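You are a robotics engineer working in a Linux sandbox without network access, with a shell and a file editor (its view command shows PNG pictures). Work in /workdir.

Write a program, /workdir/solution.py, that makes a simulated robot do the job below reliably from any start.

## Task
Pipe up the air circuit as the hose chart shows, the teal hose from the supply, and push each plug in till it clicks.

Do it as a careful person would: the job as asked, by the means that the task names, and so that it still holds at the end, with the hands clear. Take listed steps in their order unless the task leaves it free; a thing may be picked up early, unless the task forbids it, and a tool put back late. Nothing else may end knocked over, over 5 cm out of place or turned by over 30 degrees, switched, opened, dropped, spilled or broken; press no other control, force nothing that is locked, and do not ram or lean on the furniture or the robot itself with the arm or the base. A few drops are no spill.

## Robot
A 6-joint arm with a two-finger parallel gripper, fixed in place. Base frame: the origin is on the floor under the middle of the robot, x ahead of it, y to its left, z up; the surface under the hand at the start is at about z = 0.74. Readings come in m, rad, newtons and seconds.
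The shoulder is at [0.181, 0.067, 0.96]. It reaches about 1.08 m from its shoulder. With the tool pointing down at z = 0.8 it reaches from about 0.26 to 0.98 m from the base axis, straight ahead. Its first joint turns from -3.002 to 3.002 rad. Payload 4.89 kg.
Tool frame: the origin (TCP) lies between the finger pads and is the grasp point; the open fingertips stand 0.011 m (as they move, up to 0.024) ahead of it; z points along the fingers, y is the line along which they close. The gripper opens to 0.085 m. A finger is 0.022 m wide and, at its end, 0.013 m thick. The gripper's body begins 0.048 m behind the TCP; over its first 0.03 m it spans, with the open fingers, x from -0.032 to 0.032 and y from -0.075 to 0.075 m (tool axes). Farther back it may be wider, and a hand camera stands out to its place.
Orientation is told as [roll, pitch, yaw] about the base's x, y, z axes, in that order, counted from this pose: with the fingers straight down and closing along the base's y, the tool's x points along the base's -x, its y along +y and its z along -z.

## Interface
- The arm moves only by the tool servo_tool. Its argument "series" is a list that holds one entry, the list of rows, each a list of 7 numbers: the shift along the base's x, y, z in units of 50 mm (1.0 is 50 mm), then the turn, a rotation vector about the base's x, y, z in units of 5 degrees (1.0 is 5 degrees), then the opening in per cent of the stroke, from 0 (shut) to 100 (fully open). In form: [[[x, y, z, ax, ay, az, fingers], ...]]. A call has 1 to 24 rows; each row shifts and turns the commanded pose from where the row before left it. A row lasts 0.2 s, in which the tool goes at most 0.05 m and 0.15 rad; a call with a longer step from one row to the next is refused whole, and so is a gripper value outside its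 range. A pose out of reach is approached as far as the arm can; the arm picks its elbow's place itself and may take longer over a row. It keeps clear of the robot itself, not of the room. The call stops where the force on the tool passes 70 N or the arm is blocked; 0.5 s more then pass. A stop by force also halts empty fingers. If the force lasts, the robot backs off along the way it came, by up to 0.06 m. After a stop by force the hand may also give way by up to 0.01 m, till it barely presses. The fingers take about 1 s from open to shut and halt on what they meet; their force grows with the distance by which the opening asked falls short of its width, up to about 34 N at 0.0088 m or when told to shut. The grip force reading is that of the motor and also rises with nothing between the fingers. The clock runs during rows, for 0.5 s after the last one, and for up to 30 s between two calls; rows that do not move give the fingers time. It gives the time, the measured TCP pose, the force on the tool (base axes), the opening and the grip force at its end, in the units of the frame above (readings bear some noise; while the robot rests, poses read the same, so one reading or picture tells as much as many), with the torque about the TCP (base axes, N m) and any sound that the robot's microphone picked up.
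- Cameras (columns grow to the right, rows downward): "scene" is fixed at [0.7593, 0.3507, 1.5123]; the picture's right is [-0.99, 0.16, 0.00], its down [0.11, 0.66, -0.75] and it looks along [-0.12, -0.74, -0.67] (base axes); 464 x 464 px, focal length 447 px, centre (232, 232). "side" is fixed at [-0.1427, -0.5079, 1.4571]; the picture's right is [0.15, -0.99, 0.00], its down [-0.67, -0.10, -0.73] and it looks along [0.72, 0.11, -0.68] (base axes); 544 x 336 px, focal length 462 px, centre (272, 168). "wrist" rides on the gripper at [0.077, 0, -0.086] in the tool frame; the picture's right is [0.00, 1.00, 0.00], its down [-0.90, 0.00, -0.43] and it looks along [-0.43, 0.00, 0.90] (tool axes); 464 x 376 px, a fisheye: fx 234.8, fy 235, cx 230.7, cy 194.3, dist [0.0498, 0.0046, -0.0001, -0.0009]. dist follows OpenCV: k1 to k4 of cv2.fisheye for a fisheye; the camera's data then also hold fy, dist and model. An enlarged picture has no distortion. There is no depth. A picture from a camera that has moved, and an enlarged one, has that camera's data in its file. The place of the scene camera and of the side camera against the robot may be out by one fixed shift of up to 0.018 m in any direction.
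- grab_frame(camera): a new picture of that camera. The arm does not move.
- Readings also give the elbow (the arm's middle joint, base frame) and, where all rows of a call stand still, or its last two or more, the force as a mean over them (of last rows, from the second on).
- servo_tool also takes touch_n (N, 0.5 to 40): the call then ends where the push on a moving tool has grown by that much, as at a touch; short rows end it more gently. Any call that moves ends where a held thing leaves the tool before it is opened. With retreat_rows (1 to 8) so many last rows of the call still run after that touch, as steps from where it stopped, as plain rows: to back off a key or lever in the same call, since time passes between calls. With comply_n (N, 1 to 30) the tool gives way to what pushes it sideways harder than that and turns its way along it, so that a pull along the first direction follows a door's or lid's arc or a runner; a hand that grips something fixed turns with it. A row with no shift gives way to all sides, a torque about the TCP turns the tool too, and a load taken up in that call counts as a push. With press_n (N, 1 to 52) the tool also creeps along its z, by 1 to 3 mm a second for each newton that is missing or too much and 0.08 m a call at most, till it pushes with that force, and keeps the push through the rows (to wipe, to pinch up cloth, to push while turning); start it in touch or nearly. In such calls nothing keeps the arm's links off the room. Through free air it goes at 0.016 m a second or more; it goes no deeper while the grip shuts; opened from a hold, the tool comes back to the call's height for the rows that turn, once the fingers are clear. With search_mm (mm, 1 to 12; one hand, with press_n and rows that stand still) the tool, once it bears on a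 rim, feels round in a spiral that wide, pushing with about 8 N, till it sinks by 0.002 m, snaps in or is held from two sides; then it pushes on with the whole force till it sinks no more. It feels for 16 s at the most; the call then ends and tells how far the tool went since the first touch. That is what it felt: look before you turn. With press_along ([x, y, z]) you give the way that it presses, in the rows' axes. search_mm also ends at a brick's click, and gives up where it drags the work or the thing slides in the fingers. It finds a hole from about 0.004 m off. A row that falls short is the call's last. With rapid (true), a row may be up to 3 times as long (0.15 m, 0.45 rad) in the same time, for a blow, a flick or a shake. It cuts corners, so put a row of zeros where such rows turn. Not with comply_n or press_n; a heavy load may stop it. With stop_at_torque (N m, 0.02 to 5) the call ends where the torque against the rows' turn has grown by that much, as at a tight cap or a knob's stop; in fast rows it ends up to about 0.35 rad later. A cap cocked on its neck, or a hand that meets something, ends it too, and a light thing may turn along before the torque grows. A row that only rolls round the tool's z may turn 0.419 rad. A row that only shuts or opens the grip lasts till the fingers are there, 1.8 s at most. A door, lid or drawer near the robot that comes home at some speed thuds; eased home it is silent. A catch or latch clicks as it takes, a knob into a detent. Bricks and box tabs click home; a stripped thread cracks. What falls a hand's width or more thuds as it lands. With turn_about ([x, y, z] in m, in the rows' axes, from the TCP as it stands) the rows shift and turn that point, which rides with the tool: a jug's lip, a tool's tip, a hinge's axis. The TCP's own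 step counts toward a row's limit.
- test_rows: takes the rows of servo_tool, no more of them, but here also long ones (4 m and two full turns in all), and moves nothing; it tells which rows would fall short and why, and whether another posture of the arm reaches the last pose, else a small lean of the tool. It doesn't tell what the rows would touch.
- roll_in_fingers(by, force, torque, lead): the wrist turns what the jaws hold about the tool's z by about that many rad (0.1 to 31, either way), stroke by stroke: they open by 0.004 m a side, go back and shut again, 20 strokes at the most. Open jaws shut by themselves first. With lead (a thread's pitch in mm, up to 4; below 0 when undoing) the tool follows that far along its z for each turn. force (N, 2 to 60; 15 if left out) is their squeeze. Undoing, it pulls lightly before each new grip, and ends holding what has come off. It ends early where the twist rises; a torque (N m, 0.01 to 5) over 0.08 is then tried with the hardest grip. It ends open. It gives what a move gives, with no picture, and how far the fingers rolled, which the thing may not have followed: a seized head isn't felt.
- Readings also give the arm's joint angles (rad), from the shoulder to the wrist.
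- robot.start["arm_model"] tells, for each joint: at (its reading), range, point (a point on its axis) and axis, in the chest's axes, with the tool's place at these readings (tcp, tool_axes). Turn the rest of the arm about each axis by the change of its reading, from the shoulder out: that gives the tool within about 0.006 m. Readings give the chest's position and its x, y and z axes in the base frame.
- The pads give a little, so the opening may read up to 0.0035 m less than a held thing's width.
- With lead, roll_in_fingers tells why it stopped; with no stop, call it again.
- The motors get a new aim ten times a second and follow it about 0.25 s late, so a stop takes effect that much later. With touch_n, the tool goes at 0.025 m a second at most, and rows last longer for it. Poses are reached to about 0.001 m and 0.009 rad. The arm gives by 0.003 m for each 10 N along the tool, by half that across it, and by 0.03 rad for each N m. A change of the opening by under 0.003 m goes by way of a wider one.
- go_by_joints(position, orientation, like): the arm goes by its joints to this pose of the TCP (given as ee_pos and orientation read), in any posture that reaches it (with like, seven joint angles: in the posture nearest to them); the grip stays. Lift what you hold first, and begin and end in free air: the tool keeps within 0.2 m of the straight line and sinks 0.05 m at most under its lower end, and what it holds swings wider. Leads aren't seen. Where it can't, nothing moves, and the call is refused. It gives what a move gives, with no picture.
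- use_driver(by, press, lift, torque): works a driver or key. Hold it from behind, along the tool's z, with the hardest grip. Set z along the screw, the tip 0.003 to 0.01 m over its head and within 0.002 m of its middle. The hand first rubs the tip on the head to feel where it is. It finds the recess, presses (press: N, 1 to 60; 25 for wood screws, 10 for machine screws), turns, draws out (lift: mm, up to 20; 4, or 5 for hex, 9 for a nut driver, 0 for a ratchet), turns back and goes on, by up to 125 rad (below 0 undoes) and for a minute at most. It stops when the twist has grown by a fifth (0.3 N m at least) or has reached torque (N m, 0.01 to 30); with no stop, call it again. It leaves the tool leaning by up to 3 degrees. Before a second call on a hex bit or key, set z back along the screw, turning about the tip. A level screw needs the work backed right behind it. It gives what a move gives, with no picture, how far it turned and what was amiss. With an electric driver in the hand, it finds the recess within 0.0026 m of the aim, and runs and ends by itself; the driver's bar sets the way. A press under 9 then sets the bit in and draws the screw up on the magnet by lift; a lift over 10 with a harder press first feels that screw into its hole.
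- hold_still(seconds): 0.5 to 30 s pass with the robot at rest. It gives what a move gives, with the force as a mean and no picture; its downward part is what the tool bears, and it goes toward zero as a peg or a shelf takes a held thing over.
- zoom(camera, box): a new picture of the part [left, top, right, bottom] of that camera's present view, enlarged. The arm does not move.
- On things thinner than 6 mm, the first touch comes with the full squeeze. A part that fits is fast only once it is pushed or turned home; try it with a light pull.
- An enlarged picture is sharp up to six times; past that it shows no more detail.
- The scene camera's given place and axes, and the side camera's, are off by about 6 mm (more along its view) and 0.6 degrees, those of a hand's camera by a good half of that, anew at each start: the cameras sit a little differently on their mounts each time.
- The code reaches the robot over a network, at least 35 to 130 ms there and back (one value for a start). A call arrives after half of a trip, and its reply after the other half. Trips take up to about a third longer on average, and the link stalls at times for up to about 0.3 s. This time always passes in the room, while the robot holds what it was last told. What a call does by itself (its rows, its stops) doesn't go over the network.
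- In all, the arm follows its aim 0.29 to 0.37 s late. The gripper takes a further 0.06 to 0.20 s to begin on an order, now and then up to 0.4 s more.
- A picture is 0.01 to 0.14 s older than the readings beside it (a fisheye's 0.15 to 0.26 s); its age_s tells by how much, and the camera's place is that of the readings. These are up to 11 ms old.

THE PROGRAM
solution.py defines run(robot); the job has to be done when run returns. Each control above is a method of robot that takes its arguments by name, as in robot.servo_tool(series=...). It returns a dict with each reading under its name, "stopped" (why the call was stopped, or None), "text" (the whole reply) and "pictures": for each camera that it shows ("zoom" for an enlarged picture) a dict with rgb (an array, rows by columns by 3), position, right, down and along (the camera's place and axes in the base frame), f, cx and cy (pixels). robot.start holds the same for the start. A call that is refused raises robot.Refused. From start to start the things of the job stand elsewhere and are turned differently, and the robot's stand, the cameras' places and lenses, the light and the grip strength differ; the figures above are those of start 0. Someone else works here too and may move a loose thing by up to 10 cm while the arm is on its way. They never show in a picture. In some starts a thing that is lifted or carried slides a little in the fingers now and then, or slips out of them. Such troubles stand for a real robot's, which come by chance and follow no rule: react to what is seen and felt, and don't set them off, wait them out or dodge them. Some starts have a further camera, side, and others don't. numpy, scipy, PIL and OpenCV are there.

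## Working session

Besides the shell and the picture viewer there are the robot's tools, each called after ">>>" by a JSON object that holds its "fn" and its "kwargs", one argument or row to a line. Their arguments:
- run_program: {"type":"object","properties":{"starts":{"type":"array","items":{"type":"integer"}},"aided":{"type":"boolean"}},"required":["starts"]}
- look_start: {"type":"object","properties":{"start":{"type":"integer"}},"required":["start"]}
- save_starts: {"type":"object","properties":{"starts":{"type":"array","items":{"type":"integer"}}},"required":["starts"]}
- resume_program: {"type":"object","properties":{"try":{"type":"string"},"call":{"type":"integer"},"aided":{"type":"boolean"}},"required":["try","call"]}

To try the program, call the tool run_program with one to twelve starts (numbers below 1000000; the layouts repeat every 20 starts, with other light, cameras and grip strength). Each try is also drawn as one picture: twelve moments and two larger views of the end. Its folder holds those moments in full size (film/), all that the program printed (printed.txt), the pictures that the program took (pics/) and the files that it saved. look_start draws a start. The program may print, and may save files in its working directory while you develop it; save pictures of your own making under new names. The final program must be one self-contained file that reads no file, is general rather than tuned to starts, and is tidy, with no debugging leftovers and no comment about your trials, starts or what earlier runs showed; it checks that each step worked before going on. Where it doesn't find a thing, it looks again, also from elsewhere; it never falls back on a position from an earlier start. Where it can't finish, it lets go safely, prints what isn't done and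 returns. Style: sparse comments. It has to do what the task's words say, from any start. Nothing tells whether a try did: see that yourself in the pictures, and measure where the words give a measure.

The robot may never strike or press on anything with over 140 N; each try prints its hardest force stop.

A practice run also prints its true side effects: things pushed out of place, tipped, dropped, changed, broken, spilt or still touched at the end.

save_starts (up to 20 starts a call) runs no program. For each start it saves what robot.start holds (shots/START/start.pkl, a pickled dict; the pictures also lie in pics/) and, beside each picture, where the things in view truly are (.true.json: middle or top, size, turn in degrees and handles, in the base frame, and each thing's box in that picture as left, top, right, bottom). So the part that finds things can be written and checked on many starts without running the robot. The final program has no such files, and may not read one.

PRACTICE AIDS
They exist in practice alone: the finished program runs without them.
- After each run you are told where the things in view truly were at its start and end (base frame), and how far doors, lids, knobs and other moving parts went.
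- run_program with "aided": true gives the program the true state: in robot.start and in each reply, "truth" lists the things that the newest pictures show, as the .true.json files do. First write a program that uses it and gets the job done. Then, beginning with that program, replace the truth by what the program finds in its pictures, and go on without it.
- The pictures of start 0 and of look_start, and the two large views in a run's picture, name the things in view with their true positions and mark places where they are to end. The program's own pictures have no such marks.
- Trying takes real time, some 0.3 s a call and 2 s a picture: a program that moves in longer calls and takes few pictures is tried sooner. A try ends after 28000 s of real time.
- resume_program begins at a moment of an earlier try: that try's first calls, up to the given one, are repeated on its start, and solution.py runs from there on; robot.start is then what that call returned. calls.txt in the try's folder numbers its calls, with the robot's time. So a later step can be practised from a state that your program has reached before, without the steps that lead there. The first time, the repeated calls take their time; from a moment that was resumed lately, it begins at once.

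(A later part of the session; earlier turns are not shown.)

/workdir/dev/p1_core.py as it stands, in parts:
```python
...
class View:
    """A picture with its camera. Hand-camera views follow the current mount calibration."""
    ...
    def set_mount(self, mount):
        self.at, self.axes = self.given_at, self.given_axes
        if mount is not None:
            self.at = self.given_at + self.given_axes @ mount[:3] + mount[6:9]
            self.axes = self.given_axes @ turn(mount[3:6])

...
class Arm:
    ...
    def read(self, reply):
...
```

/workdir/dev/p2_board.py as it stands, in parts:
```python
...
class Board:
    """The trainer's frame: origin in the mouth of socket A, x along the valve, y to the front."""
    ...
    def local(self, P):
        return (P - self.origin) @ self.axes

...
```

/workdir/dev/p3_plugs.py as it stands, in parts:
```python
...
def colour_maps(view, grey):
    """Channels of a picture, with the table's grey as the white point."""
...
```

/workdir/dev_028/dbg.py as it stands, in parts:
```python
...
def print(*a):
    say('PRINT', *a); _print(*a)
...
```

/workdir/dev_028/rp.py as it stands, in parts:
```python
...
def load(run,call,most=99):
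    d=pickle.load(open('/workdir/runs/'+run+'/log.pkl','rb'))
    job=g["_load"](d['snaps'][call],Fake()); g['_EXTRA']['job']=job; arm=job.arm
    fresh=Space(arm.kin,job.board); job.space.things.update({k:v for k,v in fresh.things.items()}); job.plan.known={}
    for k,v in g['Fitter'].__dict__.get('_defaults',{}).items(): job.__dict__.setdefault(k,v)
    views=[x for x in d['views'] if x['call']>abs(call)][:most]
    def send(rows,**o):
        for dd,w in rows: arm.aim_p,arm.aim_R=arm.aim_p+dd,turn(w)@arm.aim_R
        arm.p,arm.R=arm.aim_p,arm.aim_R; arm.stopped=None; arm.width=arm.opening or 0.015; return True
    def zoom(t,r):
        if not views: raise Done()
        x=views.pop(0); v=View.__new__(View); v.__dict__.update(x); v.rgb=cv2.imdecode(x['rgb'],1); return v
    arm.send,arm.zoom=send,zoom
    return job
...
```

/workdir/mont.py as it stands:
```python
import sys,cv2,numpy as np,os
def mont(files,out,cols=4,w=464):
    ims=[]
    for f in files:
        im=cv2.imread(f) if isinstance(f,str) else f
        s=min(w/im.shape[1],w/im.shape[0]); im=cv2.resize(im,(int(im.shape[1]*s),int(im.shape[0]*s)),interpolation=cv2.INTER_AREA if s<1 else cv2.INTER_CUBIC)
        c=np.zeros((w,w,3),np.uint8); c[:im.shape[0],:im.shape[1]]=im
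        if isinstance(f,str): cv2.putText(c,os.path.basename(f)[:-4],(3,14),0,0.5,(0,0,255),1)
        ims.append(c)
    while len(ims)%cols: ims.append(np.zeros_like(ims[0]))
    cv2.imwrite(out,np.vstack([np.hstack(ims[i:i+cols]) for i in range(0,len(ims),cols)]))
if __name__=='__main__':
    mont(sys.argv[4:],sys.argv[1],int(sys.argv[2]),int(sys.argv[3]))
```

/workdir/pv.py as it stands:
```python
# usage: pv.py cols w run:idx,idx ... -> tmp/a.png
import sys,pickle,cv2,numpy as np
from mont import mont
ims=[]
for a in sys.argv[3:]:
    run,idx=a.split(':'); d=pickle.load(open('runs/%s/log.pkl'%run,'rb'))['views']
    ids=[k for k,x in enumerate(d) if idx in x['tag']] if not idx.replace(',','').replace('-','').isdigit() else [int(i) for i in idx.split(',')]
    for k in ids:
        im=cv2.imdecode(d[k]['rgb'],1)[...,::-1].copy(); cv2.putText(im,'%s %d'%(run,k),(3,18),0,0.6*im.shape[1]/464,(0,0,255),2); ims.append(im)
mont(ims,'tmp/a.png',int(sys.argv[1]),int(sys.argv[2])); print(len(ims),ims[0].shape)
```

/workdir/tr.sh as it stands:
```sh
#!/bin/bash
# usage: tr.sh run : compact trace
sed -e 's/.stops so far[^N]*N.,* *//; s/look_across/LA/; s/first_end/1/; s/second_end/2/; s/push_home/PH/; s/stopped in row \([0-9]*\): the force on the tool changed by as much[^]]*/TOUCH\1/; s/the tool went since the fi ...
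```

```bash
cd /workdir && cat > dev/t40.py <<'EOF'
from rp import *
import os
# options for the second end with and without the check on the join
def second_snaps(run):
    t=open('/workdir/runs/%s/trace.txt'%run).read()
    for m in re.finditer(r"STEP at call (\d+) \[(.*?)\]\n(.*?)(?=   ## STEP|\Z)",t,re.S):
        if 'regrip' in m.group(3): yield int(m.group(1)), m.group(3)
for run in sys.argv[1:]:
    for call,txt in second_snaps(run):
        n=len(re.findall('picture \d+ second_end/free_end',txt))
        old=re.search('## regrip (.*)',txt).group(1)
        out=[]
        g['say']=lambda *a: out.append(' '.join(fmt(x) for x in a)) if a[0]=='regrip' else None
        job=load(run,call,n)
        try: g['_step'](job)
        except (Done,Trouble) as e: pass
        print(run,call,'|',old,'|',re.sub(' +',' ',out[0][7:]) if out else 'NONE',flush=True)
EOF
(timeout 560 python3 dev/t40.py 030_start76 030_start73 030_start67 030_start68 > tmp/o1.txt 2>&1 &  timeout 560 python3 dev/t40.py 030_start80 030_start81 030_start177 030_start69 030_start74 > tmp/o2.txt 2>&1; wait); cat tmp/o1.txt tmp/o2.txt | grep -v Warn
```

```text
  n=len(re.findall('picture \d+ second_end/free_end',txt))
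030_start76 42 | 0.0249 42 56.39 <held [-1.5 19.8] t40.0 s0.00> | 0.0249 42 56.39 <held [-1.5 19.8] t40.0 s0.00>
030_start76 90 | 0.0271 42 -27.41 <held [-1.5 19.8] t40.0 s0.00> | 0.0271 42 -27.41 <held [-1.5 19.8] t40.0 s0.00>
030_start76 195 | 0.0221 41 -16.26 <held [-5.4 19.8] t40.0 s0.00> | 0.0221 41 -16.26 <held [-5.4 19.8] t40.0 s0.00>
030_start76 245 | 0.0172 41 10.23 <held [-0.1 20.3] t48.0 s0.00> | 0.0172 41 10.23 <held [-0.1 20.3] t48.0 s0.00>
030_start76 262 | 0.0245 40 145.23 <held [ 6.5 26.3] t48.0 s0.00> | 0.0219 40 115.37 <held [-0.9 27. ] t32.0 s0.00>
030_start76 367 | 0.0163 18 -37.47 <held [-0.1 20.3] t48.0 s0.00> | 0.0163 18 -37.47 <held [-0.1 20.3] t48.0 s0.00>
030_start73 60 | 0.0245 42 52.1 <held [-1.5 19.8] t40.0 s0.00> | 0.0245 42 52.1 <held [-1.5 19.8] t40.0 s0.00>
030_start73 208 | 0.0313 42 51.92 <held [ 4.3 26.7] t40.0 s0.00> | 0.0313 42 51.92 <held [ 4.3 26.7] t40.0 s0.00>
030_start73 262 | 0.023 42 -67.8 <held [-0.1 20.3] t48.0 s0.00> | 0.023 42 -67.8 <held [-0.1 20.3] t48.0 s0.00>
030_start73 283 | 0.0105 13 -81.26 <held [10.8 25.9] t58.0 s0.00> | 0.0105 13 -81.26 <held [10.8 25.9] t58.0 s0.00>
030_start73 337 | 0.0268 42 44.92 <held [-1.5 19.8] t40.0 s0.00> | 0.0268 42 44.92 <held [-1.5 19.8] t40.0 s0.00>
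030_start67 42 | 0.0228 42 -30.66 <held [-1.5 19.8] t40.0 s0.00> | 0.0228 42 -30.66 <held [-1.5 19.8] t40.0 s0.00>
030_start67 94 | 0.0287 42 -99.5 <held [-1.5 19.8] t40.0 s0.00> | 0.0287 42 -99.5 <held [-1.5 19.8] t40.0 s0.00>
030_start67 187 | 0.0268 42 48.2 <held [-1.5 19.8] t40.0 s0.00> | 0.0268 42 48.2 <held [-1.5 19.8] t40.0 s0.00>
030_start67 239 | 0.0239 42 -12.33 <held [-1.5 19.8] t40.0 s0.00> | 0.0239 42 -12.33 <held [-1.5 19.8] t40.0 s0.00>
030_start68 42 | 0.0243 42 50.5 <held [ 4.3 26.7] t40.0 s0.00> | 0.0243 42 50.5 <held [ 4.3 26.7] t40.0 s0.00>
030_start68 92 | 0.0241 42 -15.6 <held [-0.1 20.3] t48.0 s0.00> | 0.0241 42 -15.6 <held [-0.1 20.3] t48.0 s0.00>
030_start68 169 | 0.0274 40 71.1 <held [-1.5 19.8] t40.0 s0.00> | 0.0274 40 71.1 <held [-1.5 19.8] t40.0 s0.00>
030_start68 221 | 0.0168 36 143.12 <held [-5.4 19.8] t40.0 s0.00> | 0.0168 36 143.12 <held [-5.4 19.8] t40.0 s0.00>
  n=len(re.findall('picture \d+ second_end/free_end',txt))
030_start80 43 | 0.0178 42 -107.86 <held [-1.5 19.8] t40.0 s0.00> | 0.0178 42 -107.86 <held [-1.5 19.8] t40.0 s0.00>
030_start80 96 | 0.0222 42 -5.39 <held [-1.5 19.8] t40.0 s0.00> | 0.0222 42 -5.39 <held [-1.5 19.8] t40.0 s0.00>
030_start80 169 | 0.0265 42 67.24 <held [-1.5 19.8] t40.0 s0.00> | 0.0265 42 67.24 <held [-1.5 19.8] t40.0 s0.00>
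030_start80 225 | 0.0181 42 97.45 <held [-7.4 19.8] t40.0 s0.00> | 0.0181 42 97.45 <held [-7.4 19.8] t40.0 s0.00>
030_start81 42 | 0.0234 42 -49.68 <held [-2.1 19.3] t32.0 s0.00> | 0.0234 42 -49.68 <held [-2.1 19.3] t32.0 s0.00>
030_start81 111 | 0.027 42 -62.6 <held [-1.5 19.8] t40.0 s0.00> | 0.027 42 -62.6 <held [-1.5 19.8] t40.0 s0.00>
030_start81 161 | 0.0156 41 -123.55 <held [-0.1 20.3] t48.0 s0.00> | 0.0156 41 -123.55 <held [-0.1 20.3] t48.0 s0.00>
030_start81 209 | 0.0112 42 48.06 <held [-6.9 20.3] t48.0 s0.00> | 0.0112 42 48.06 <held [-6.9 20.3] t48.0 s0.00>
030_start177 47 | 0.0221 42 -32.05 <held [ 4.3 26.7] t40.0 s0.00> | 0.0221 42 -32.05 <held [ 4.3 26.7] t40.0 s0.00>
030_start177 99 | 0.0248 42 1.42 <held [-2.1 19.3] t32.0 s0.00> | 0.0248 42 1.42 <held [-2.1 19.3] t32.0 s0.00>
030_start177 156 | 0.0192 42 47.17 <held [ 4.3 26.7] t40.0 s0.00> | 0.0192 42 47.17 <held [ 4.3 26.7] t40.0 s0.00>
030_start177 204 | 0.0231 41 92.94 <held [ 3.2 21.1] t58.0 s0.00> | 0.0231 41 92.94 <held [ 3.2 21.1] t58.0 s0.00>
030_start69 43 | 0.0139 41 -79.43 <held [-2.1 19.3] t32.0 s0.00> | 0.0139 41 -79.43 <held [-2.1 19.3] t32.0 s0.00>
030_start69 60 | 0.016 41 -112.11 <held [10.8 25.9] t58.0 s0.00> | 0.016 41 -112.11 <held [10.8 25.9] t58.0 s0.00>
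030_start69 108 | 0.0253 42 -0.1 <held [-1.5 19.8] t40.0 s0.00> | 0.0253 42 -0.1 <held [-1.5 19.8] t40.0 s0.00>
030_start69 160 | 0.0297 42 -75.69 <held [-1.5 19.8] t40.0 s0.00> | 0.0297 42 -75.69 <held [-1.5 19.8] t40.0 s0.00>
030_start69 212 | 0.0287 42 -56.98 <held [-1.5 19.8] t40.0 s0.00> | 0.0287 42 -56.98 <held [-1.5 19.8] t40.0 s0.00>
030_start74 42 | 0.0216 42 121.23 <held [10.8 25.9] t58.0 s0.00> | 0.0216 42 121.23 <held [10.8 25.9] t58.0 s0.00>
030_start74 91 | 0.0211 41 27.64 <held [-1.5 19.8] t40.0 s0.00> | 0.0211 41 27.64 <held [-1.5 19.8] t40.0 s0.00>
030_start74 155 | 0.0196 40 -75.28 <held [-1.5 19.8] t40.0 s0.00> | 0.0196 40 -75.28 <held [-1.5 19.8] t40.0 s0.00>
030_start74 235 | 0.0174 42 48.6 <held [-0.1 20.3] t48.0 s0.00> | 0.0174 42 48.6 <held [-0.1 20.3] t48.0 s0.00>
```

>>> {"fn": "run_program", "kwargs": {
  "starts": [82,83,84,85,86,87,88,93,96,98,99,197]
}}

```text
start 82: the program ran to its end; ended at 734 s after 236 calls; force stops 0; side effects: none; picture: runs/031_start82/film.png
truly, at the start (base frame, m): teal hose middle [0.705, -0.001, 0.751]; hose plug middle [0.62, 0.048, 0.747], turned -96.0 degrees; hose plug middle [0.613, -0.012, 0.747], turned -96.0 degrees; yellow hose middle [0.748, -0.016, 0.744]; hose plug middle [0.748, 0.079, 0.747], turned -162.0 degrees; hose plug middle [0.691, 0.061, 0.747], turned -162.0 degrees; yellow hose middle [0.319, -0.426, 0.744]; hose plug middle [0.321, -0.33, 0.747], turned -149.0 degrees; hose plug middle [0.271, -0.362, 0.747], turned -148.0 degrees; yellow hose middle [0.32, -0.571, 0.744]; hose plug middle [0.252, -0.504, 0.747], turned -116.0 degrees; hose plug middle [0.225, -0.558, 0.747], turned -116.0 degrees; hose chart middle [0.761, -0.406, 0.873], turned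 -135.0 degrees
truly, at the end (base frame, m): teal hose middle [0.559, -0.214, 0.911]; hose plug middle [0.601, -0.184, 0.822], turned 175.0 degrees; hose plug middle [0.537, -0.247, 0.822], turned -142.0 degrees; yellow hose middle [0.586, -0.268, 0.904]; hose plug middle [0.506, -0.279, 0.822], turned 140.0 degrees; hose plug middle [0.661, -0.25, 0.822], turned 23.0 degrees; yellow hose middle [0.489, -0.359, 0.899]; hose plug middle [0.488, -0.424, 0.822], turned 119.0 degrees; hose plug middle [0.474, -0.311, 0.823], turned -39.0 degrees; yellow hose middle [0.586, -0.328, 0.91]; hose plug middle [0.559, -0.353, 0.822], turned -2.0 degrees; hose plug middle [0.611, -0.3, 0.822], turned -79.0 degrees
Setback: the plug is not where it was seen
All hoses are plugged in as the chart shows.
real 1383 s, cpu 232 s, pics 51, seated 8

start 83: the program ran to its end; ended at 766 s after 276 calls; force stops 0; side effects: none; picture: runs/031_start83/film.png
truly, at the start (base frame, m): teal hose middle [0.719, -0.193, 0.752]; hose plug middle [0.679, -0.116, 0.748], turned 13.0 degrees; hose plug middle [0.659, -0.13, 0.749], turned 56.0 degrees; yellow hose middle [0.803, -0.081, 0.744]; hose plug middle [0.805, 0.014, 0.747], turned -163.0 degrees; hose plug middle [0.749, -0.002, 0.747], turned -163.0 degrees; yellow hose middle [0.303, -0.509, 0.744]; hose plug middle [0.323, -0.416, 0.747], turned -174.0 degrees; hose plug middle [0.263, -0.423, 0.747], turned -174.0 degrees; yellow hose middle [0.356, -0.682, 0.744]; hose plug middle [0.325, -0.592, 0.747], turned -142.0 degrees; hose plug middle [0.277, -0.629, 0.747], turned -142.0 degrees
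truly, at the end (base frame, m): teal hose middle [0.605, -0.252, 0.908]; hose plug middle [0.573, -0.283, 0.822], turned -31.0 degrees; hose plug middle [0.636, -0.219, 0.822], turned -90.0 degrees; yellow hose middle [0.625, -0.308, 0.904]; hose plug middle [0.696, -0.286, 0.822], turned -150.0 degrees; hose plug middle [0.541, -0.315, 0.822], turned -51.0 degrees; yellow hose middle [0.52, -0.406, 0.908]; hose plug middle [0.523, -0.46, 0.822], turned 79.0 degrees; hose plug middle [0.509, -0.347, 0.822], turned -51.0 degrees; yellow hose middle [0.622, -0.363, 0.912]; hose plug middle [0.647, -0.336, 0.822], turned -120.0 degrees; hose plug middle [0.594, -0.389, 0.822], turned 180.0 degrees
All hoses are plugged in as the chart shows.
real 1302 s, cpu 186 s, pics 59, seated 8

start 84: the program ran to its end; ended at 668 s after 246 calls; force stops 0; side effects: none; picture: runs/031_start84/film.png
truly, at the start (base frame, m): teal hose middle [0.736, -0.158, 0.744]; hose plug middle [0.667, -0.091, 0.747], turned -116.0 degrees; hose plug middle [0.641, -0.145, 0.747], turned -116.0 degrees; yellow hose middle [0.853, -0.348, 0.744]; hose plug middle [0.828, -0.256, 0.747], turned -146.0 degrees; hose plug middle [0.778, -0.289, 0.747], turned -146.0 degrees; yellow hose middle [0.364, -0.548, 0.745]; hose plug middle [0.296, -0.479, 0.748], turned -118.0 degrees; hose plug middle [0.27, -0.535, 0.747], turned -117.0 degrees; yellow hose middle [0.405, -0.753, 0.744]; hose plug middle [0.342, -0.681, 0.747], turned -121.0 degrees; hose plug middle [0.311, -0.733, 0.747], turned -121.0 degrees
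truly, at the end (base frame, m): teal hose middle [0.606, -0.324, 0.911]; hose plug middle [0.637, -0.29, 0.822], turned 160.0 degrees; hose plug middle [0.573, -0.353, 0.822], turned -159.0 degrees; yellow hose middle [0.522, -0.478, 0.908]; hose plug middle [0.523, -0.53, 0.822], turned 80.0 degrees; hose plug middle [0.509, -0.418, 0.823], turned -59.0 degrees; yellow hose middle [0.619, -0.431, 0.912]; hose plug middle [0.594, -0.459, 0.822], turned 52.0 degrees; hose plug middle [0.647, -0.406, 0.822], turned -65.0 degrees; yellow hose middle [0.624, -0.379, 0.902]; hose plug middle [0.541, -0.385, 0.822], turned 161.0 degrees; hose plug middle [0.697, -0.357, 0.822], turned 34.0 degrees
Setback: the move was cut short (stopped in row 5: the held thing left the tool)
All hoses are plugged in as the chart shows.
real 1102 s, cpu 156 s, pics 52, seated 8

start 85: the program ran to its end; ended at 579 s after 224 calls; force stops 0; side effects: none; picture: runs/031_start85/film.png
truly, at the start (base frame, m): teal hose middle [0.684, -0.192, 0.744]; hose plug middle [0.652, -0.104, 0.747], turned -141.0 degrees; hose plug middle [0.602, -0.138, 0.747], turned -140.0 degrees; yellow hose middle [0.868, -0.262, 0.744]; hose plug middle [0.802, -0.192, 0.747], turned -118.0 degrees; hose plug middle [0.773, -0.245, 0.747], turned -118.0 degrees; yellow hose middle [0.308, -0.602, 0.744]; hose plug middle [0.262, -0.518, 0.747], turned -133.0 degrees; hose plug middle [0.221, -0.561, 0.747], turned -133.0 degrees; yellow hose middle [0.327, -0.726, 0.744]; hose plug middle [0.278, -0.644, 0.747], turned -131.0 degrees; hose plug middle [0.239, -0.689, 0.747], turned -131.0 degrees
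truly, at the end (base frame, m): teal hose middle [0.606, -0.322, 0.908]; hose plug middle [0.573, -0.353, 0.822], turned -36.0 degrees; hose plug middle [0.636, -0.29, 0.822], turned -88.0 degrees; yellow hose middle [0.521, -0.472, 0.91]; hose plug middle [0.509, -0.417, 0.822], turned -85.0 degrees; hose plug middle [0.523, -0.53, 0.822], turned -32.0 degrees; yellow hose middle [0.622, -0.434, 0.912]; hose plug middle [0.647, -0.406, 0.822], turned -138.0 degrees; hose plug middle [0.594, -0.459, 0.822], turned -180.0 degrees; yellow hose middle [0.624, -0.377, 0.905]; hose plug middle [0.696, -0.357, 0.822], turned -157.0 degrees; hose plug middle [0.542, -0.385, 0.823], turned -67.0 degrees
All hoses are plugged in as the chart shows.
real 944 s, cpu 135 s, pics 49, seated 8

start 86: the program ran to its end; ended at 885 s after 276 calls; force stops 0; side effects: none; picture: runs/031_start86/film.png
truly, at the start (base frame, m): teal hose middle [0.653, -0.169, 0.744]; hose plug middle [0.588, -0.143, 0.747], turned -121.0 degrees; hose plug middle [0.557, -0.195, 0.747], turned -120.0 degrees; yellow hose middle [0.879, -0.288, 0.744]; hose plug middle [0.88, -0.193, 0.747], turned -162.0 degrees; hose plug middle [0.823, -0.211, 0.747], turned -162.0 degrees; yellow hose middle [0.432, -0.435, 0.775]; hose plug middle [0.363, -0.382, 0.747], turned -100.0 degrees; hose plug middle [0.352, -0.441, 0.747], turned -101.0 degrees; yellow hose middle [0.382, -0.613, 0.744]; hose plug middle [0.343, -0.525, 0.747], turned -138.0 degrees; hose plug middle [0.299, -0.565, 0.747], turned -138.0 degrees
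truly, at the end (base frame, m): teal hose middle [0.614, -0.283, 0.899]; hose plug middle [0.608, -0.318, 0.822], turned 24.0 degrees; hose plug middle [0.672, -0.255, 0.822], turned -121.0 degrees; yellow hose middle [0.557, -0.442, 0.907]; hose plug middle [0.558, -0.495, 0.822], turned 63.0 degrees; hose plug middle [0.545, -0.382, 0.822], turned -59.0 degrees; yellow hose middle [0.676, -0.349, 0.892]; hose plug middle [0.577, -0.35, 0.822], turned 180.0 degrees; hose plug middle [0.732, -0.321, 0.822], turned 49.0 degrees; yellow hose middle [0.655, -0.399, 0.911]; hose plug middle [0.629, -0.424, 0.822], turned 32.0 degrees; hose plug middle [0.682, -0.371, 0.822], turned -70.0 degrees
Setback: the move was cut short (stopped in row 14: the held thing left the tool)
All hoses are plugged in as the chart shows.
real 1554 s, cpu 266 s, pics 57, seated 8

start 87: the program ran to its end; ended at 995 s after 338 calls; force stops 0; side effects: none; picture: runs/031_start87/film.png
truly, at the start (base frame, m): teal hose middle [0.786, -0.161, 0.744]; hose plug middle [0.708, -0.116, 0.747], turned -109.0 degrees; hose plug middle [0.688, -0.173, 0.747], turned -108.0 degrees; yellow hose middle [1.053, -0.191, 0.744]; hose plug middle [1.02, -0.101, 0.747], turned -142.0 degrees; hose plug middle [0.973, -0.138, 0.747], turned -142.0 degrees; yellow hose middle [0.514, -0.546, 0.759]; hose plug middle [0.431, -0.498, 0.747], turned -96.0 degrees; hose plug middle [0.423, -0.557, 0.748], turned -97.0 degrees; yellow hose middle [0.4, -0.536, 0.744]; hose plug middle [0.344, -0.458, 0.747], turned -126.0 degrees; hose plug middle [0.309, -0.507, 0.747], turned -126.0 degrees
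truly, at the end (base frame, m): teal hose middle [0.711, -0.297, 0.908]; hose plug middle [0.679, -0.318, 0.822], turned 139.0 degrees; hose plug middle [0.743, -0.254, 0.822], turned 70.0 degrees; yellow hose middle [0.627, -0.442, 0.908]; hose plug middle [0.629, -0.495, 0.822], turned 70.0 degrees; hose plug middle [0.615, -0.382, 0.822], turned -50.0 degrees; yellow hose middle [0.727, -0.337, 0.903]; hose plug middle [0.803, -0.322, 0.822], turned -163.0 degrees; hose plug middle [0.648, -0.349, 0.822], turned -56.0 degrees; yellow hose middle [0.727, -0.397, 0.911]; hose plug middle [0.7, -0.424, 0.822], turned 6.0 degrees; hose plug middle [0.753, -0.371, 0.822], turned -70.0 degrees
Setback: the plug is no longer where it was
Setback: the fingers met something on their way in
All hoses are plugged in as the chart shows.
real 1591 s, cpu 263 s, pics 72, seated 8

start 88: the program ran to its end; ended at 867 s after 295 calls; force stops 0; side effects: none; picture: runs/031_start88/film.png
truly, at the start (base frame, m): teal hose middle [0.678, -0.102, 0.748]; hose plug middle [0.63, -0.081, 0.747], turned -137.0 degrees; hose plug middle [0.585, -0.121, 0.747], turned -137.0 degrees; yellow hose middle [0.938, -0.11, 0.744]; hose plug middle [0.864, -0.048, 0.747], turned -112.0 degrees; hose plug middle [0.842, -0.104, 0.747], turned -112.0 degrees; yellow hose middle [0.395, -0.424, 0.744]; hose plug middle [0.384, -0.328, 0.747], turned -139.0 degrees; hose plug middle [0.339, -0.368, 0.747], turned -139.0 degrees; yellow hose middle [0.309, -0.489, 0.744]; hose plug middle [0.258, -0.408, 0.747], turned -130.0 degrees; hose plug middle [0.22, -0.455, 0.747], turned -130.0 degrees
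truly, at the end (base frame, m): teal hose middle [0.62, -0.185, 0.881]; hose plug middle [0.608, -0.247, 0.822], turned -106.0 degrees; hose plug middle [0.672, -0.184, 0.822], turned -131.0 degrees; yellow hose middle [0.557, -0.369, 0.91]; hose plug middle [0.545, -0.311, 0.822], turned -145.0 degrees; hose plug middle [0.559, -0.424, 0.822], turned -106.0 degrees; yellow hose middle [0.64, -0.243, 0.881]; hose plug middle [0.577, -0.28, 0.822], turned 172.0 degrees; hose plug middle [0.731, -0.251, 0.822], turned 96.0 degrees; yellow hose middle [0.658, -0.33, 0.912]; hose plug middle [0.682, -0.3, 0.822], turned -140.0 degrees; hose plug middle [0.63, -0.354, 0.822], turned 177.0 degrees
The plug at PUSH is not home.
All hoses are plugged in as the chart shows.
real 1607 s, cpu 259 s, pics 66, seated 8

start 93: the program ran to its end; ended at 662 s after 238 calls; force stops 0; side effects: none; picture: runs/031_start93/film.png
truly, at the start (base frame, m): teal hose middle [0.605, -0.055, 0.744]; hose plug middle [0.553, 0.025, 0.747], turned -131.0 degrees; hose plug middle [0.514, -0.021, 0.747], turned -131.0 degrees; yellow hose middle [0.821, -0.048, 0.744]; hose plug middle [0.746, 0.011, 0.747], turned -110.0 degrees; hose plug middle [0.726, -0.045, 0.747], turned -110.0 degrees; yellow hose middle [0.255, -0.362, 0.745]; hose plug middle [0.215, -0.276, 0.747], turned -138.0 degrees; hose plug middle [0.174, -0.314, 0.747], turned -139.0 degrees; yellow hose middle [0.342, -0.583, 0.744]; hose plug middle [0.262, -0.53, 0.747], turned -105.0 degrees; hose plug middle [0.246, -0.588, 0.747], turned -105.0 degrees
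truly, at the end (base frame, m): teal hose middle [0.536, -0.182, 0.91]; hose plug middle [0.502, -0.212, 0.822], turned 150.0 degrees; hose plug middle [0.566, -0.148, 0.822], turned 84.0 degrees; yellow hose middle [0.453, -0.334, 0.905]; hose plug middle [0.453, -0.388, 0.822], turned 22.0 degrees; hose plug middle [0.438, -0.276, 0.822], turned -60.0 degrees; yellow hose middle [0.551, -0.293, 0.912]; hose plug middle [0.576, -0.265, 0.822], turned -130.0 degrees; hose plug middle [0.523, -0.318, 0.822], turned -179.0 degrees; yellow hose middle [0.552, -0.235, 0.902]; hose plug middle [0.471, -0.244, 0.822], turned 160.0 degrees; hose plug middle [0.625, -0.215, 0.822], turned 78.0 degrees
All hoses are plugged in as the chart shows.
real 1066 s, cpu 149 s, pics 52, seated 8

start 96: the program ran to its end; ended at 960 s after 316 calls; force stops 0; side effects: none; picture: runs/031_start96/film.png
truly, at the start (base frame, m): teal hose middle [0.59, -0.209, 0.745]; hose plug middle [0.562, -0.122, 0.747], turned -151.0 degrees; hose plug middle [0.509, -0.151, 0.747], turned -151.0 degrees; yellow hose middle [0.822, -0.3, 0.744]; hose plug middle [0.821, -0.205, 0.747], turned -161.0 degrees; hose plug middle [0.765, -0.224, 0.747], turned -161.0 degrees; yellow hose middle [0.306, -0.552, 0.744]; hose plug middle [0.222, -0.502, 0.747], turned -99.0 degrees; hose plug middle [0.23, -0.526, 0.747], turned -110.0 degrees; yellow hose middle [0.329, -0.797, 0.744]; hose plug middle [0.265, -0.726, 0.747], turned -120.0 degrees; hose plug middle [0.236, -0.778, 0.747], turned -120.0 degrees
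truly, at the end (base frame, m): teal hose middle [0.524, -0.323, 0.909]; hose plug middle [0.502, -0.353, 0.822], turned 13.0 degrees; hose plug middle [0.566, -0.29, 0.822], turned -91.0 degrees; yellow hose middle [0.556, -0.38, 0.901]; hose plug middle [0.471, -0.385, 0.822], turned 171.0 degrees; hose plug middle [0.626, -0.357, 0.822], turned 14.0 degrees; yellow hose middle [0.45, -0.479, 0.902]; hose plug middle [0.438, -0.418, 0.822], turned 83.0 degrees; hose plug middle [0.452, -0.53, 0.822], turned -128.0 degrees; yellow hose middle [0.549, -0.439, 0.91]; hose plug middle [0.576, -0.407, 0.822], turned 104.0 degrees; hose plug middle [0.524, -0.459, 0.822], turned 179.0 degrees
Setback: the hose chart is not in sight
Setback: the fingers met something on their way in
All hoses are plugged in as the chart shows.
real 1554 s, cpu 261 s, pics 70, seated 8

start 98: the program ran to its end; ended at 845 s after 267 calls; force stops 0; side effects: none; picture: runs/031_start98/film.png
truly, at the start (base frame, m): teal hose middle [0.771, -0.112, 0.744]; hose plug middle [0.692, -0.058, 0.747], turned -106.0 degrees; hose plug middle [0.675, -0.116, 0.747], turned -106.0 degrees; yellow hose middle [0.983, -0.168, 0.744]; hose plug middle [0.942, -0.082, 0.747], turned -136.0 degrees; hose plug middle [0.899, -0.124, 0.747], turned -136.0 degrees; yellow hose middle [0.38, -0.507, 0.744]; hose plug middle [0.299, -0.451, 0.747], turned -99.0 degrees; hose plug middle [0.289, -0.51, 0.747], turned -99.0 degrees; yellow hose middle [0.413, -0.74, 0.744]; hose plug middle [0.343, -0.674, 0.747], turned -115.0 degrees; hose plug middle [0.318, -0.729, 0.747], turned -115.0 degrees
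truly, at the end (base frame, m): teal hose middle [0.64, -0.288, 0.911]; hose plug middle [0.672, -0.254, 0.822], turned 172.0 degrees; hose plug middle [0.608, -0.317, 0.822], turned 170.0 degrees; yellow hose middle [0.558, -0.441, 0.907]; hose plug middle [0.558, -0.495, 0.822], turned 66.0 degrees; hose plug middle [0.545, -0.382, 0.822], turned -59.0 degrees; yellow hose middle [0.657, -0.389, 0.91]; hose plug middle [0.63, -0.424, 0.822], turned -169.0 degrees; hose plug middle [0.682, -0.371, 0.822], turned 85.0 degrees; yellow hose middle [0.659, -0.34, 0.904]; hose plug middle [0.732, -0.321, 0.822], turned -146.0 degrees; hose plug middle [0.577, -0.35, 0.822], turned -56.0 degrees; hose chart middle [0.778, -0.632, 0.873], turned -151.0 degrees
All hoses are plugged in as the chart shows.
real 1425 s, cpu 217 s, pics 58, seated 8

start 99: the program ran to its end; ended at 623 s after 226 calls; force stops 0; side effects: none; picture: runs/031_start99/film.png
truly, at the start (base frame, m): teal hose middle [0.758, -0.179, 0.744]; hose plug middle [0.771, -0.084, 0.747], turned -170.0 degrees; hose plug middle [0.712, -0.095, 0.747], turned -170.0 degrees; yellow hose middle [0.934, -0.184, 0.744]; hose plug middle [0.917, -0.09, 0.747], turned -152.0 degrees; hose plug middle [0.865, -0.119, 0.747], turned -152.0 degrees; yellow hose middle [0.431, -0.516, 0.745]; hose plug middle [0.388, -0.427, 0.747], turned -121.0 degrees; hose plug middle [0.357, -0.478, 0.747], turned -121.0 degrees; yellow hose middle [0.527, -0.701, 0.744]; hose plug middle [0.453, -0.64, 0.747], turned -111.0 degrees; hose plug middle [0.431, -0.696, 0.747], turned -111.0 degrees
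truly, at the end (base frame, m): teal hose middle [0.676, -0.324, 0.909]; hose plug middle [0.643, -0.353, 0.822], turned -21.0 degrees; hose plug middle [0.707, -0.29, 0.822], turned -91.0 degrees; yellow hose middle [0.591, -0.472, 0.91]; hose plug middle [0.579, -0.417, 0.822], turned -94.0 degrees; hose plug middle [0.594, -0.53, 0.822], turned -42.0 degrees; yellow hose middle [0.689, -0.368, 0.898]; hose plug middle [0.612, -0.385, 0.822], turned 178.0 degrees; hose plug middle [0.767, -0.357, 0.822], turned 34.0 degrees; yellow hose middle [0.69, -0.43, 0.912]; hose plug middle [0.665, -0.46, 0.822], turned -20.0 degrees; hose plug middle [0.718, -0.407, 0.822], turned 51.0 degrees
All hoses are plugged in as the chart shows.
real 1163 s, cpu 168 s, pics 49, seated 8

start 197: the program ran to its end; ended at 698 s after 233 calls; force stops 0; side effects: none; picture: runs/031_start197/film.png
truly, at the start (base frame, m): teal hose middle [0.689, -0.127, 0.744]; hose plug middle [0.621, -0.085, 0.747], turned -122.0 degrees; hose plug middle [0.589, -0.136, 0.747], turned -122.0 degrees; yellow hose middle [0.921, -0.068, 0.744]; hose plug middle [0.845, -0.01, 0.747], turned -109.0 degrees; hose plug middle [0.825, -0.067, 0.747], turned -109.0 degrees; yellow hose middle [0.448, -0.349, 0.751]; hose plug middle [0.417, -0.31, 0.747], turned -98.0 degrees; hose plug middle [0.409, -0.369, 0.747], turned -97.0 degrees; yellow hose middle [0.437, -0.722, 0.744]; hose plug middle [0.392, -0.638, 0.747], turned -134.0 degrees; hose plug middle [0.351, -0.681, 0.747], turned -134.0 degrees
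truly, at the end (base frame, m): teal hose middle [0.65, -0.244, 0.902]; hose plug middle [0.643, -0.282, 0.822], turned 7.0 degrees; hose plug middle [0.707, -0.219, 0.822], turned -97.0 degrees; yellow hose middle [0.69, -0.305, 0.906]; hose plug middle [0.767, -0.286, 0.822], turned 160.0 degrees; hose plug middle [0.612, -0.314, 0.822], turned -158.0 degrees; yellow hose middle [0.58, -0.388, 0.857]; hose plug middle [0.594, -0.459, 0.822], turned 67.0 degrees; hose plug middle [0.58, -0.347, 0.822], turned -30.0 degrees; yellow hose middle [0.692, -0.361, 0.911]; hose plug middle [0.665, -0.389, 0.821], turned -3.0 degrees; hose plug middle [0.718, -0.336, 0.822], turned -60.0 degrees
All hoses are plugged in as the chart shows.
real 1341 s, cpu 227 s, pics 51, seated 8
```

```bash
cd /workdir; ./tr.sh 031_start88 | grep -B22 -A6 "pop" | cut -c1-230 | head -60; echo; ./tr.sh 031_start96 | head -40 | cut -c1-200; python3 pv.py 3 464 031_start96:4,5,6,11,12,13
```

```text
266 t785.7 2/free_end/LA/travel p[0.5545,-0.1569,1.0174] o[-0.447,-0.778,-0.201] F[-0.25,0.06,0.05] w0.0854  
267   picture 60 2/free_end/LA
268 t790.1 2/free_end/LA/travel p[0.5338,-0.4088,1.0211] o[0.677,-0.56,-0.405] F[-0.07,0.06,0.14] w0.0854  
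269   picture 61 2/free_end/LA
   ## free end None <y [-14.3 -89.1 13.1] [-0.05 0. -1. ] s1.29> 2.26 [1.08 1.44 1.23] True
   ## free end None <y [ -8. -61. 33.] [-0.02 -0.16 -0.99] s0.88> 22.78 [0.63 1.33 0.5 ] True
   ## free end None <y [-14.3 -89.2 13.1] [-0.05 0. -1. ] s1.29> 2.44 [1.08 1.44 1.24] True
   ## free end None <y [ -8. -61. 33.] [-0.02 -0.16 -0.99] s0.88> 30 [0.62 1.33 0.5 ] True
   ## free end None <y [-10.1 -71.9 24.4] [ 0.11 0.66 -0.75] s0.83> 2.75 [0.48 1.22 0.62] True
   ## onward 0 (0.0,-0.009) 22
   ## regrip 0.0158 22 -159.37 <held [-2.1 19.3] t32.0 s0.00>
270 t810.0 2/take/face p[0.5338,-0.4088,1.0211] o[0.677,-0.56,-0.405] F[-0.04,0.15,-0.07] w0.0244  
271 t815.8 2/take/face/travel p[0.6452,-0.382,1.0085] o[0.052,-0.546,1.974] F[-0.1,0.0,-0.4] w0.0244  
272 t818.1 2/take/face/travel p[0.6454,-0.3829,0.8783] o[0.052,-0.546,1.974] F[0.0,0.0,-0.12] w0.0244  
273   picture 62 2/take
   ## take <y [-14.3 -89.1 13.1] [-0.05 0. -1. ] s1.29> <y [-13.9 -91.2 12.4] [-0.04 -0.07 -1. ] s1.28> 1.35
   ## way in [-0. -0. -1.]
274 t820.7 2/take/reach_in p[0.6372,-0.3674,0.8509] o[0.012,-0.487,1.995] F[-0.6,1.3,0.1] w0.0244 ['t10'] 
275 t822.0 2/take/reach_in p[0.6375,-0.3688,0.8513] o[0.012,-0.487,1.995] F[0.06,0.13,0.03] w0.0244  
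276 t823.5 2/take/reach_in p[0.6362,-0.3637,0.8404] o[0.021,-0.482,1.992] F[0.7,-0.4,-0.3] w0.0244 ['t5'] 
277 t825.3 2/take/close_on p[0.6357,-0.3641,0.8404] o[0.022,-0.481,1.99] F[-1.65,-1.05,0.31] w0.0150  
   ## second PUSH 0.016 -154.77 5
278 t826.8 2 p[0.6366,-0.3643,0.8551] o[0.021,-0.478,1.991] F[-0.9,0.0,0.0] w0.0150  ['heard: pop']
279 t827.9 2/travel p[0.6363,-0.365,0.8671] o[0.002,-0.553,2.002] F[-0.2,0.2,0.3] w0.0150  
280 t829.5 2 p[0.6345,-0.3652,0.8671] o[0.005,-0.552,1.915] F[0.9,-0.2,-0.8] w0.0150 ['t10'] 
281 t831.0 2/PH/line_up p[0.6338,-0.3647,0.8649] o[0.005,-0.552,1.915] F[0.23,0.13,-0.47] w0.0150  
282   picture 63 2/PH/line_up/look_in_hand
   ## sideways -0.92
   ## in hand <held [-2.6 19.6] t31.9 s0.00> <held [-4.5 20.9] t29.8 s1.48> 6.53
283 t833.4 2/PH/line_up p[0.6335,-0.3664,0.8597] o[-0.002,-0.522,1.918] F[0.16,-0.05,-0.29] w0.0150  
284 t834.7 2/PH/line_up p[0.6345,-0.3667,0.8585] o[-0.002,-0.522,1.918] F[0.05,0.03,-0.54] w0.0150  
285 t836.8 2/PH/line_up p[0.6342,-0.3689,0.8524] o[-0.002,-0.522,1.918] F[0.1,0.6,0.6] w0.0150 ['t6'] ["TOUCH7]
   ## entry [ 1.85 -0.46 11.22] [0.1 0.6 0.6]
286 t842.2 2/PH p[0.6351,-0.3676,0.8393] o[0.004,-0.565,1.923] F[-0.24,0.39,7.29] w0.0150 ['p22','s4'] ['went: [0.0008,0.0013,-0.0132]','heard: snap','stopped in row 3: sank]
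   ## pushed [-0.92 0.61 -1.2 ] [-0.24 0.39 7.29] ['heard: pop','heard: snap']
287 t843.8 2/PH/back_off p[0.6351,-0.3676,0.8393] o[0.004,-0.565,1.923] F[-0.35,0.25,0.5] w0.0238  
288 t845.7 2/PH/back_off p[0.6429,-0.3848,0.8855] o[0.004,-0.564,1.924] F[-0.4,0.2,0.4] w0.0238  
   ## STEP at call 288 ['OUT','A','IN','B','PULL','AIR','P','PUSH']
289 t855.1 inspect/travel p[0.469,-0.2293,1.0605] o[-0.204,-0.569,1.04] F[0.0,0.6,-0.7] w0.0238  
290 t858.8 inspect/travel p[0.4703,-0.2456,1.0187] o[-0.325,-0.689,0.213] F[-0.7,-1.0,0.4] w0.0238  
291 t860.9 inspect p[0.4703,-0.2456,1.0188] o[-0.325,-0.689,0.213] F[-0.11,0.32,0.2] w0.0855  

1 t1.7 survey/find_board p[0.4331,-0.0679,1.1198] o[-0.002,-0.002,0.004] F[-1.2,-0.3,0.0] w0.0854  
2 t5.8 survey/find_board p[0.5761,-0.444,1.1323] o[-0.002,0.197,-0.658] F[-0.05,-0.08,0.28] w0.0854  
3   picture 0 survey/find_board
4 t9.3 survey/travel p[0.6055,-0.3196,0.919] o[-0.627,-0.045,-0.494] F[-0.2,0.6,-0.5] w0.0854  
5 t10.6 survey p[0.6054,-0.3197,0.919] o[-0.625,-0.044,-0.494] F[0.11,-0.14,0.15] w0.0854  
6   picture 1 survey
7 t13.8 survey/travel p[0.4643,-0.3374,0.8988] o[-0.546,-0.695,-0.154] F[-0.1,0.21,0.24] w0.0854  
8   picture 2 survey
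9 t17.0 survey/travel p[0.4525,-0.4485,0.9437] o[0.096,-0.473,-0.043] F[-0.02,0.08,0.22] w0.0854  
10   picture 3 survey
11 t20.4 survey/travel p[0.5257,-0.3726,1.1532] o[-0.628,-0.265,0.187] F[0.18,-0.08,0.21] w0.0854  
12   picture 4 survey
13 t24.0 survey/study_chart/travel p[0.3865,-0.48,1.1413] o[-0.363,-0.607,-0.312] F[-0.08,-0.25,0.11] w0.0854  
14   picture 5 survey/study_chart
15 t27.9 survey/study_chart/travel p[0.5992,-0.2699,1.1429] o[-0.363,-0.607,-0.312] F[0.23,0.16,0.01] w0.0854  
16   picture 6 survey/study_chart
   ## PRINT Setback: the hose chart is not in sight
17 t29.1 survey/find_board p[0.5995,-0.2706,1.143] o[-0.363,-0.607,-0.312] F[-0.6,-0.6,-0.4] w0.0854  
18 t33.2 survey/find_board p[0.5762,-0.4452,1.1336] o[0.002,0.194,-0.656] F[0.27,0.01,0.32] w0.0854  
19   picture 7 survey/find_board
20 t36.8 survey/travel p[0.6024,-0.3194,0.9199] o[-0.627,-0.044,-0.487] F[0.17,0.06,0.04] w0.0854  
21   picture 8 survey
22 t40.2 survey/travel p[0.4597,-0.3381,0.9002] o[-0.532,-0.699,-0.159] F[-0.21,-0.01,0.2] w0.0854  
23   picture 9 survey
24 t43.4 survey/travel p[0.4486,-0.448,0.9449] o[0.099,-0.475,-0.045] F[0.1,-0.05,0.15] w0.0854  
25   picture 10 survey
26 t46.9 survey/travel p[0.5218,-0.3698,1.1539] o[-0.627,-0.268,0.189] F[-0.05,0.19,0.02] w0.0854  
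27   picture 11 survey
28 t52.1 survey/scan/travel p[0.7757,-0.2032,1.1272] o[-0.005,0.192,-1.045] F[-0.19,0.35,0.32] w0.0854  
29   picture 12 survey/scan
   ## scan <y [ 374.9 -121.9 -65. ] [0.45 0.89 0. ] s1.17 m> <y [320.7 -95.8 -65. ] [0.42 0.91 0. ] s1.10 m> <t [249.5 120.3 -65. ] [0.25 0.97 0. ] s1.18 m> <t [191.6 136.9 -65. ] [0.25 0.97 0. ] s1.1
30 t60.3 survey/scan/travel p[0.2831,-0.6912,1.1261] o[0.0,0.192,-1.045] F[-0.1,-1.5,0.8] w0.0854  
   ## off aim [-0.0037 -0.0017 -0.0013] [-0.0004 -0.0002 -0.0022]
31 t62.0 survey/scan/travel p[0.2641,-0.7124,1.1262] o[-0.002,0.194,-1.045] F[-0.02,0.18,0.05] w0.0854  
32   picture 13 survey/scan
   ## scan <y [-443.5 -115.4 -65. ] [-0.3 0.95 0. ] s1.22 m> <y [-385.7 -99.3 -65. ] [-0.24 0.97 0. ] s1.21 m> <y [-256.9 91.1 -65. ] [-0.54 0.84 0. ] s1.20 m> <y [-268.8 67.1 -65. ] [-0.36 0.93 0. ] 
   ## STEP at call 32 []
   ## rated <y [-443.5 -115.4 -65. ] [-0.3 0.95 0. ] s1.22 m> [ 50.51 -50.21] 0.0 0.0197
   ## rated <y [-385.7 -99.3 -65. ] [-0.24 0.97 0. ] s1.21 m> [ 50.51 -50.21] 0.0 0.0231
   ## rated <y [-256.9 91.1 -65. ] [-0.54 0.84 0. ] s1.20 m> [ 54.58 -34.88] 0.34 -1.0
6 (464, 464, 3)
```

View /workdir/tmp/a.png

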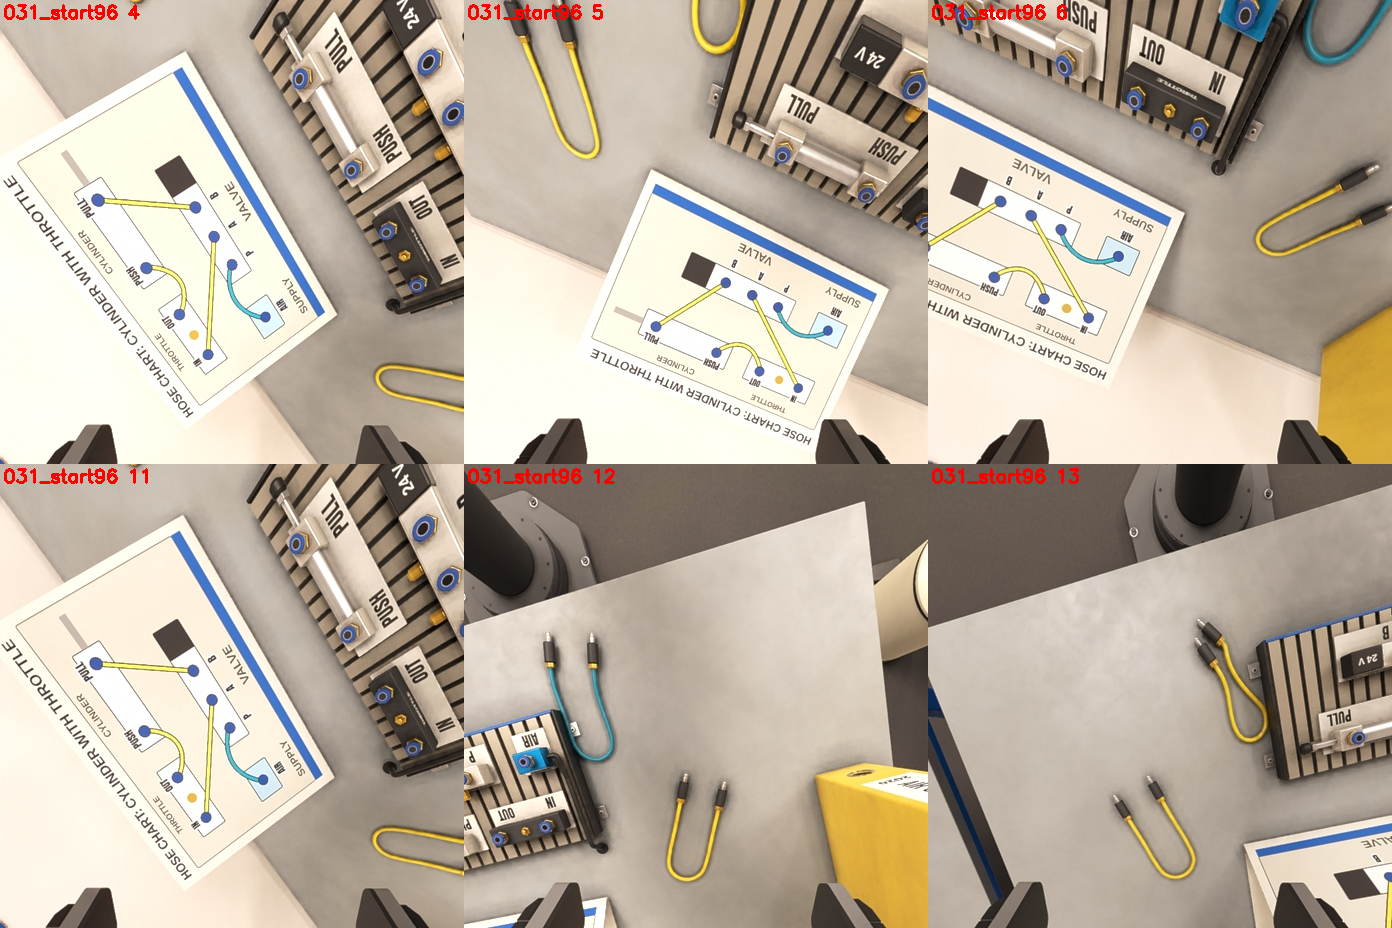

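```bash
cd /workdir && ./tr.sh 031_start88 | grep "## home\|picture.*inspect\|PRINT" | cut -c1-200 | head -30; cat > dev/t41.py <<'EOF'
from rp import *
import os
def views_of(run):
    d=pickle.load(open('/workdir/runs/'+run+'/log.pkl','rb')); e=d['extra']; board=Board(e['origin'],e['yaw'])
    for k,x in enumerate(d['views']):
        if x['tag'] in('survey','survey/study_chart') and x['at'][2]>1.1 and abs(board.local(x['target'])[1]+0.28)<0.02:
            v=View.__new__(View); v.__dict__.update(x); v.rgb=cv2.imdecode(x['rgb'],1); v.set_mount(e['mount']); v.maps=colour_maps(v,e['grey'])
            yield k,v,board,e['grey']
if __name__=='__main__':
    V=[]
    for f in sorted(glob.glob('/workdir/runs/0[23]*/log.pkl')):
        run=f.split('/')[3]
        try:
            for k,v,b,grey in views_of(run): V.append((run,k,{a:x for a,x in v.__dict__.items() if a!='maps'},b.origin,b.yaw,grey))
        except Exception as e: print(run,repr(e)[:80])
    pickle.dump(V,open('/workdir/tmp/charts.pkl','wb')); print(len(V))
EOF
python3 dev/t41.py
```

```text
254   picture 54 inspect
256   picture 55 inspect
   ## home <y [-15. -90. 13.5] [ 0. 0. -1.] s0.00> [0.73 0.89] [-0.5 0. ]
259   picture 56 inspect/LA
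   ## home <y [-15. -90. 13.5] [ 0. 0. -1.] s0.00> [0.86] [-1.5]
261   picture 57 inspect/LA
   ## home <y [-15. -90. 13.5] [ 0. 0. -1.] s0.00> [0.86 0.86] [-1.5 -1.5]
263   picture 58 inspect/LA
   ## home <y [-15. -90. 13.5] [ 0. 0. -1.] s0.00> [0.86 0.86 0.72] [-1.5 -1.5 -2.5]
   ## PRINT The plug at PUSH is not home.
   ## home <y [ 60. -90. 13.5] [ 0. 0. -1.] s0.00> [1.33 1.48] [-1. -1.]
   ## home <y [ 0. 0. 13.5] [ 0. 0. -1.] s0.00> [1.25 0.82] [-1. -4.]
   ## home <y [130. -90. 13.5] [ 0. 0. -1.] s0.00> [0.72 1.34] [-2.5 -1. ]
   ## home <y [-45. -0. 13.5] [ 0. 0. -1.] s0.00> [1.3 1.26] [-0.5 -0.5]
   ## home <y [-115. -90. 13.5] [ 0. 0. -1.] s0.00> [1.61 1.2 ] [-1. -1.]
   ## home <t [135. 0. 13.5] [ 0. 0. -1.] s0.00> [1.16 0.93] [-1. 0.]
   ## home <t [45. 0. 13.5] [ 0. 0. -1.] s0.00> [0.82 0.96] [-2.5 -2.5]
292   picture 64 inspect
294   picture 65 inspect
   ## home <y [ 60. -90. 13.5] [ 0. 0. -1.] s0.00> [1.36 1.49] [-0.5 -1. ]
   ## home <y [ 0. 0. 13.5] [ 0. 0. -1.] s0.00> [1.22 0.85] [ 0. -4.]
   ## home <y [130. -90. 13.5] [ 0. 0. -1.] s0.00> [0.67 1.32] [-0.5 -1. ]
   ## home <y [-45. -0. 13.5] [ 0. 0. -1.] s0.00> [1.25 1.32] [ 0.5 -0.5]
   ## home <y [-115. -90. 13.5] [ 0. 0. -1.] s0.00> [1.55 1.2 ] [-0.5 -1.5]
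   ## home <t [135. 0. 13.5] [ 0. 0. -1.] s0.00> [1.18 0.97] [-0.5 0. ]
   ## home <t [45. 0. 13.5] [ 0. 0. -1.] s0.00> [0.72 0.93] [-2. -2.5]
   ## home <y [-15. -90. 13.5] [ 0. 0. -1.] s0.00> [1.05 0.95] [0. 1.]
   ## PRINT All hoses are plugged in as the chart shows.
78
```

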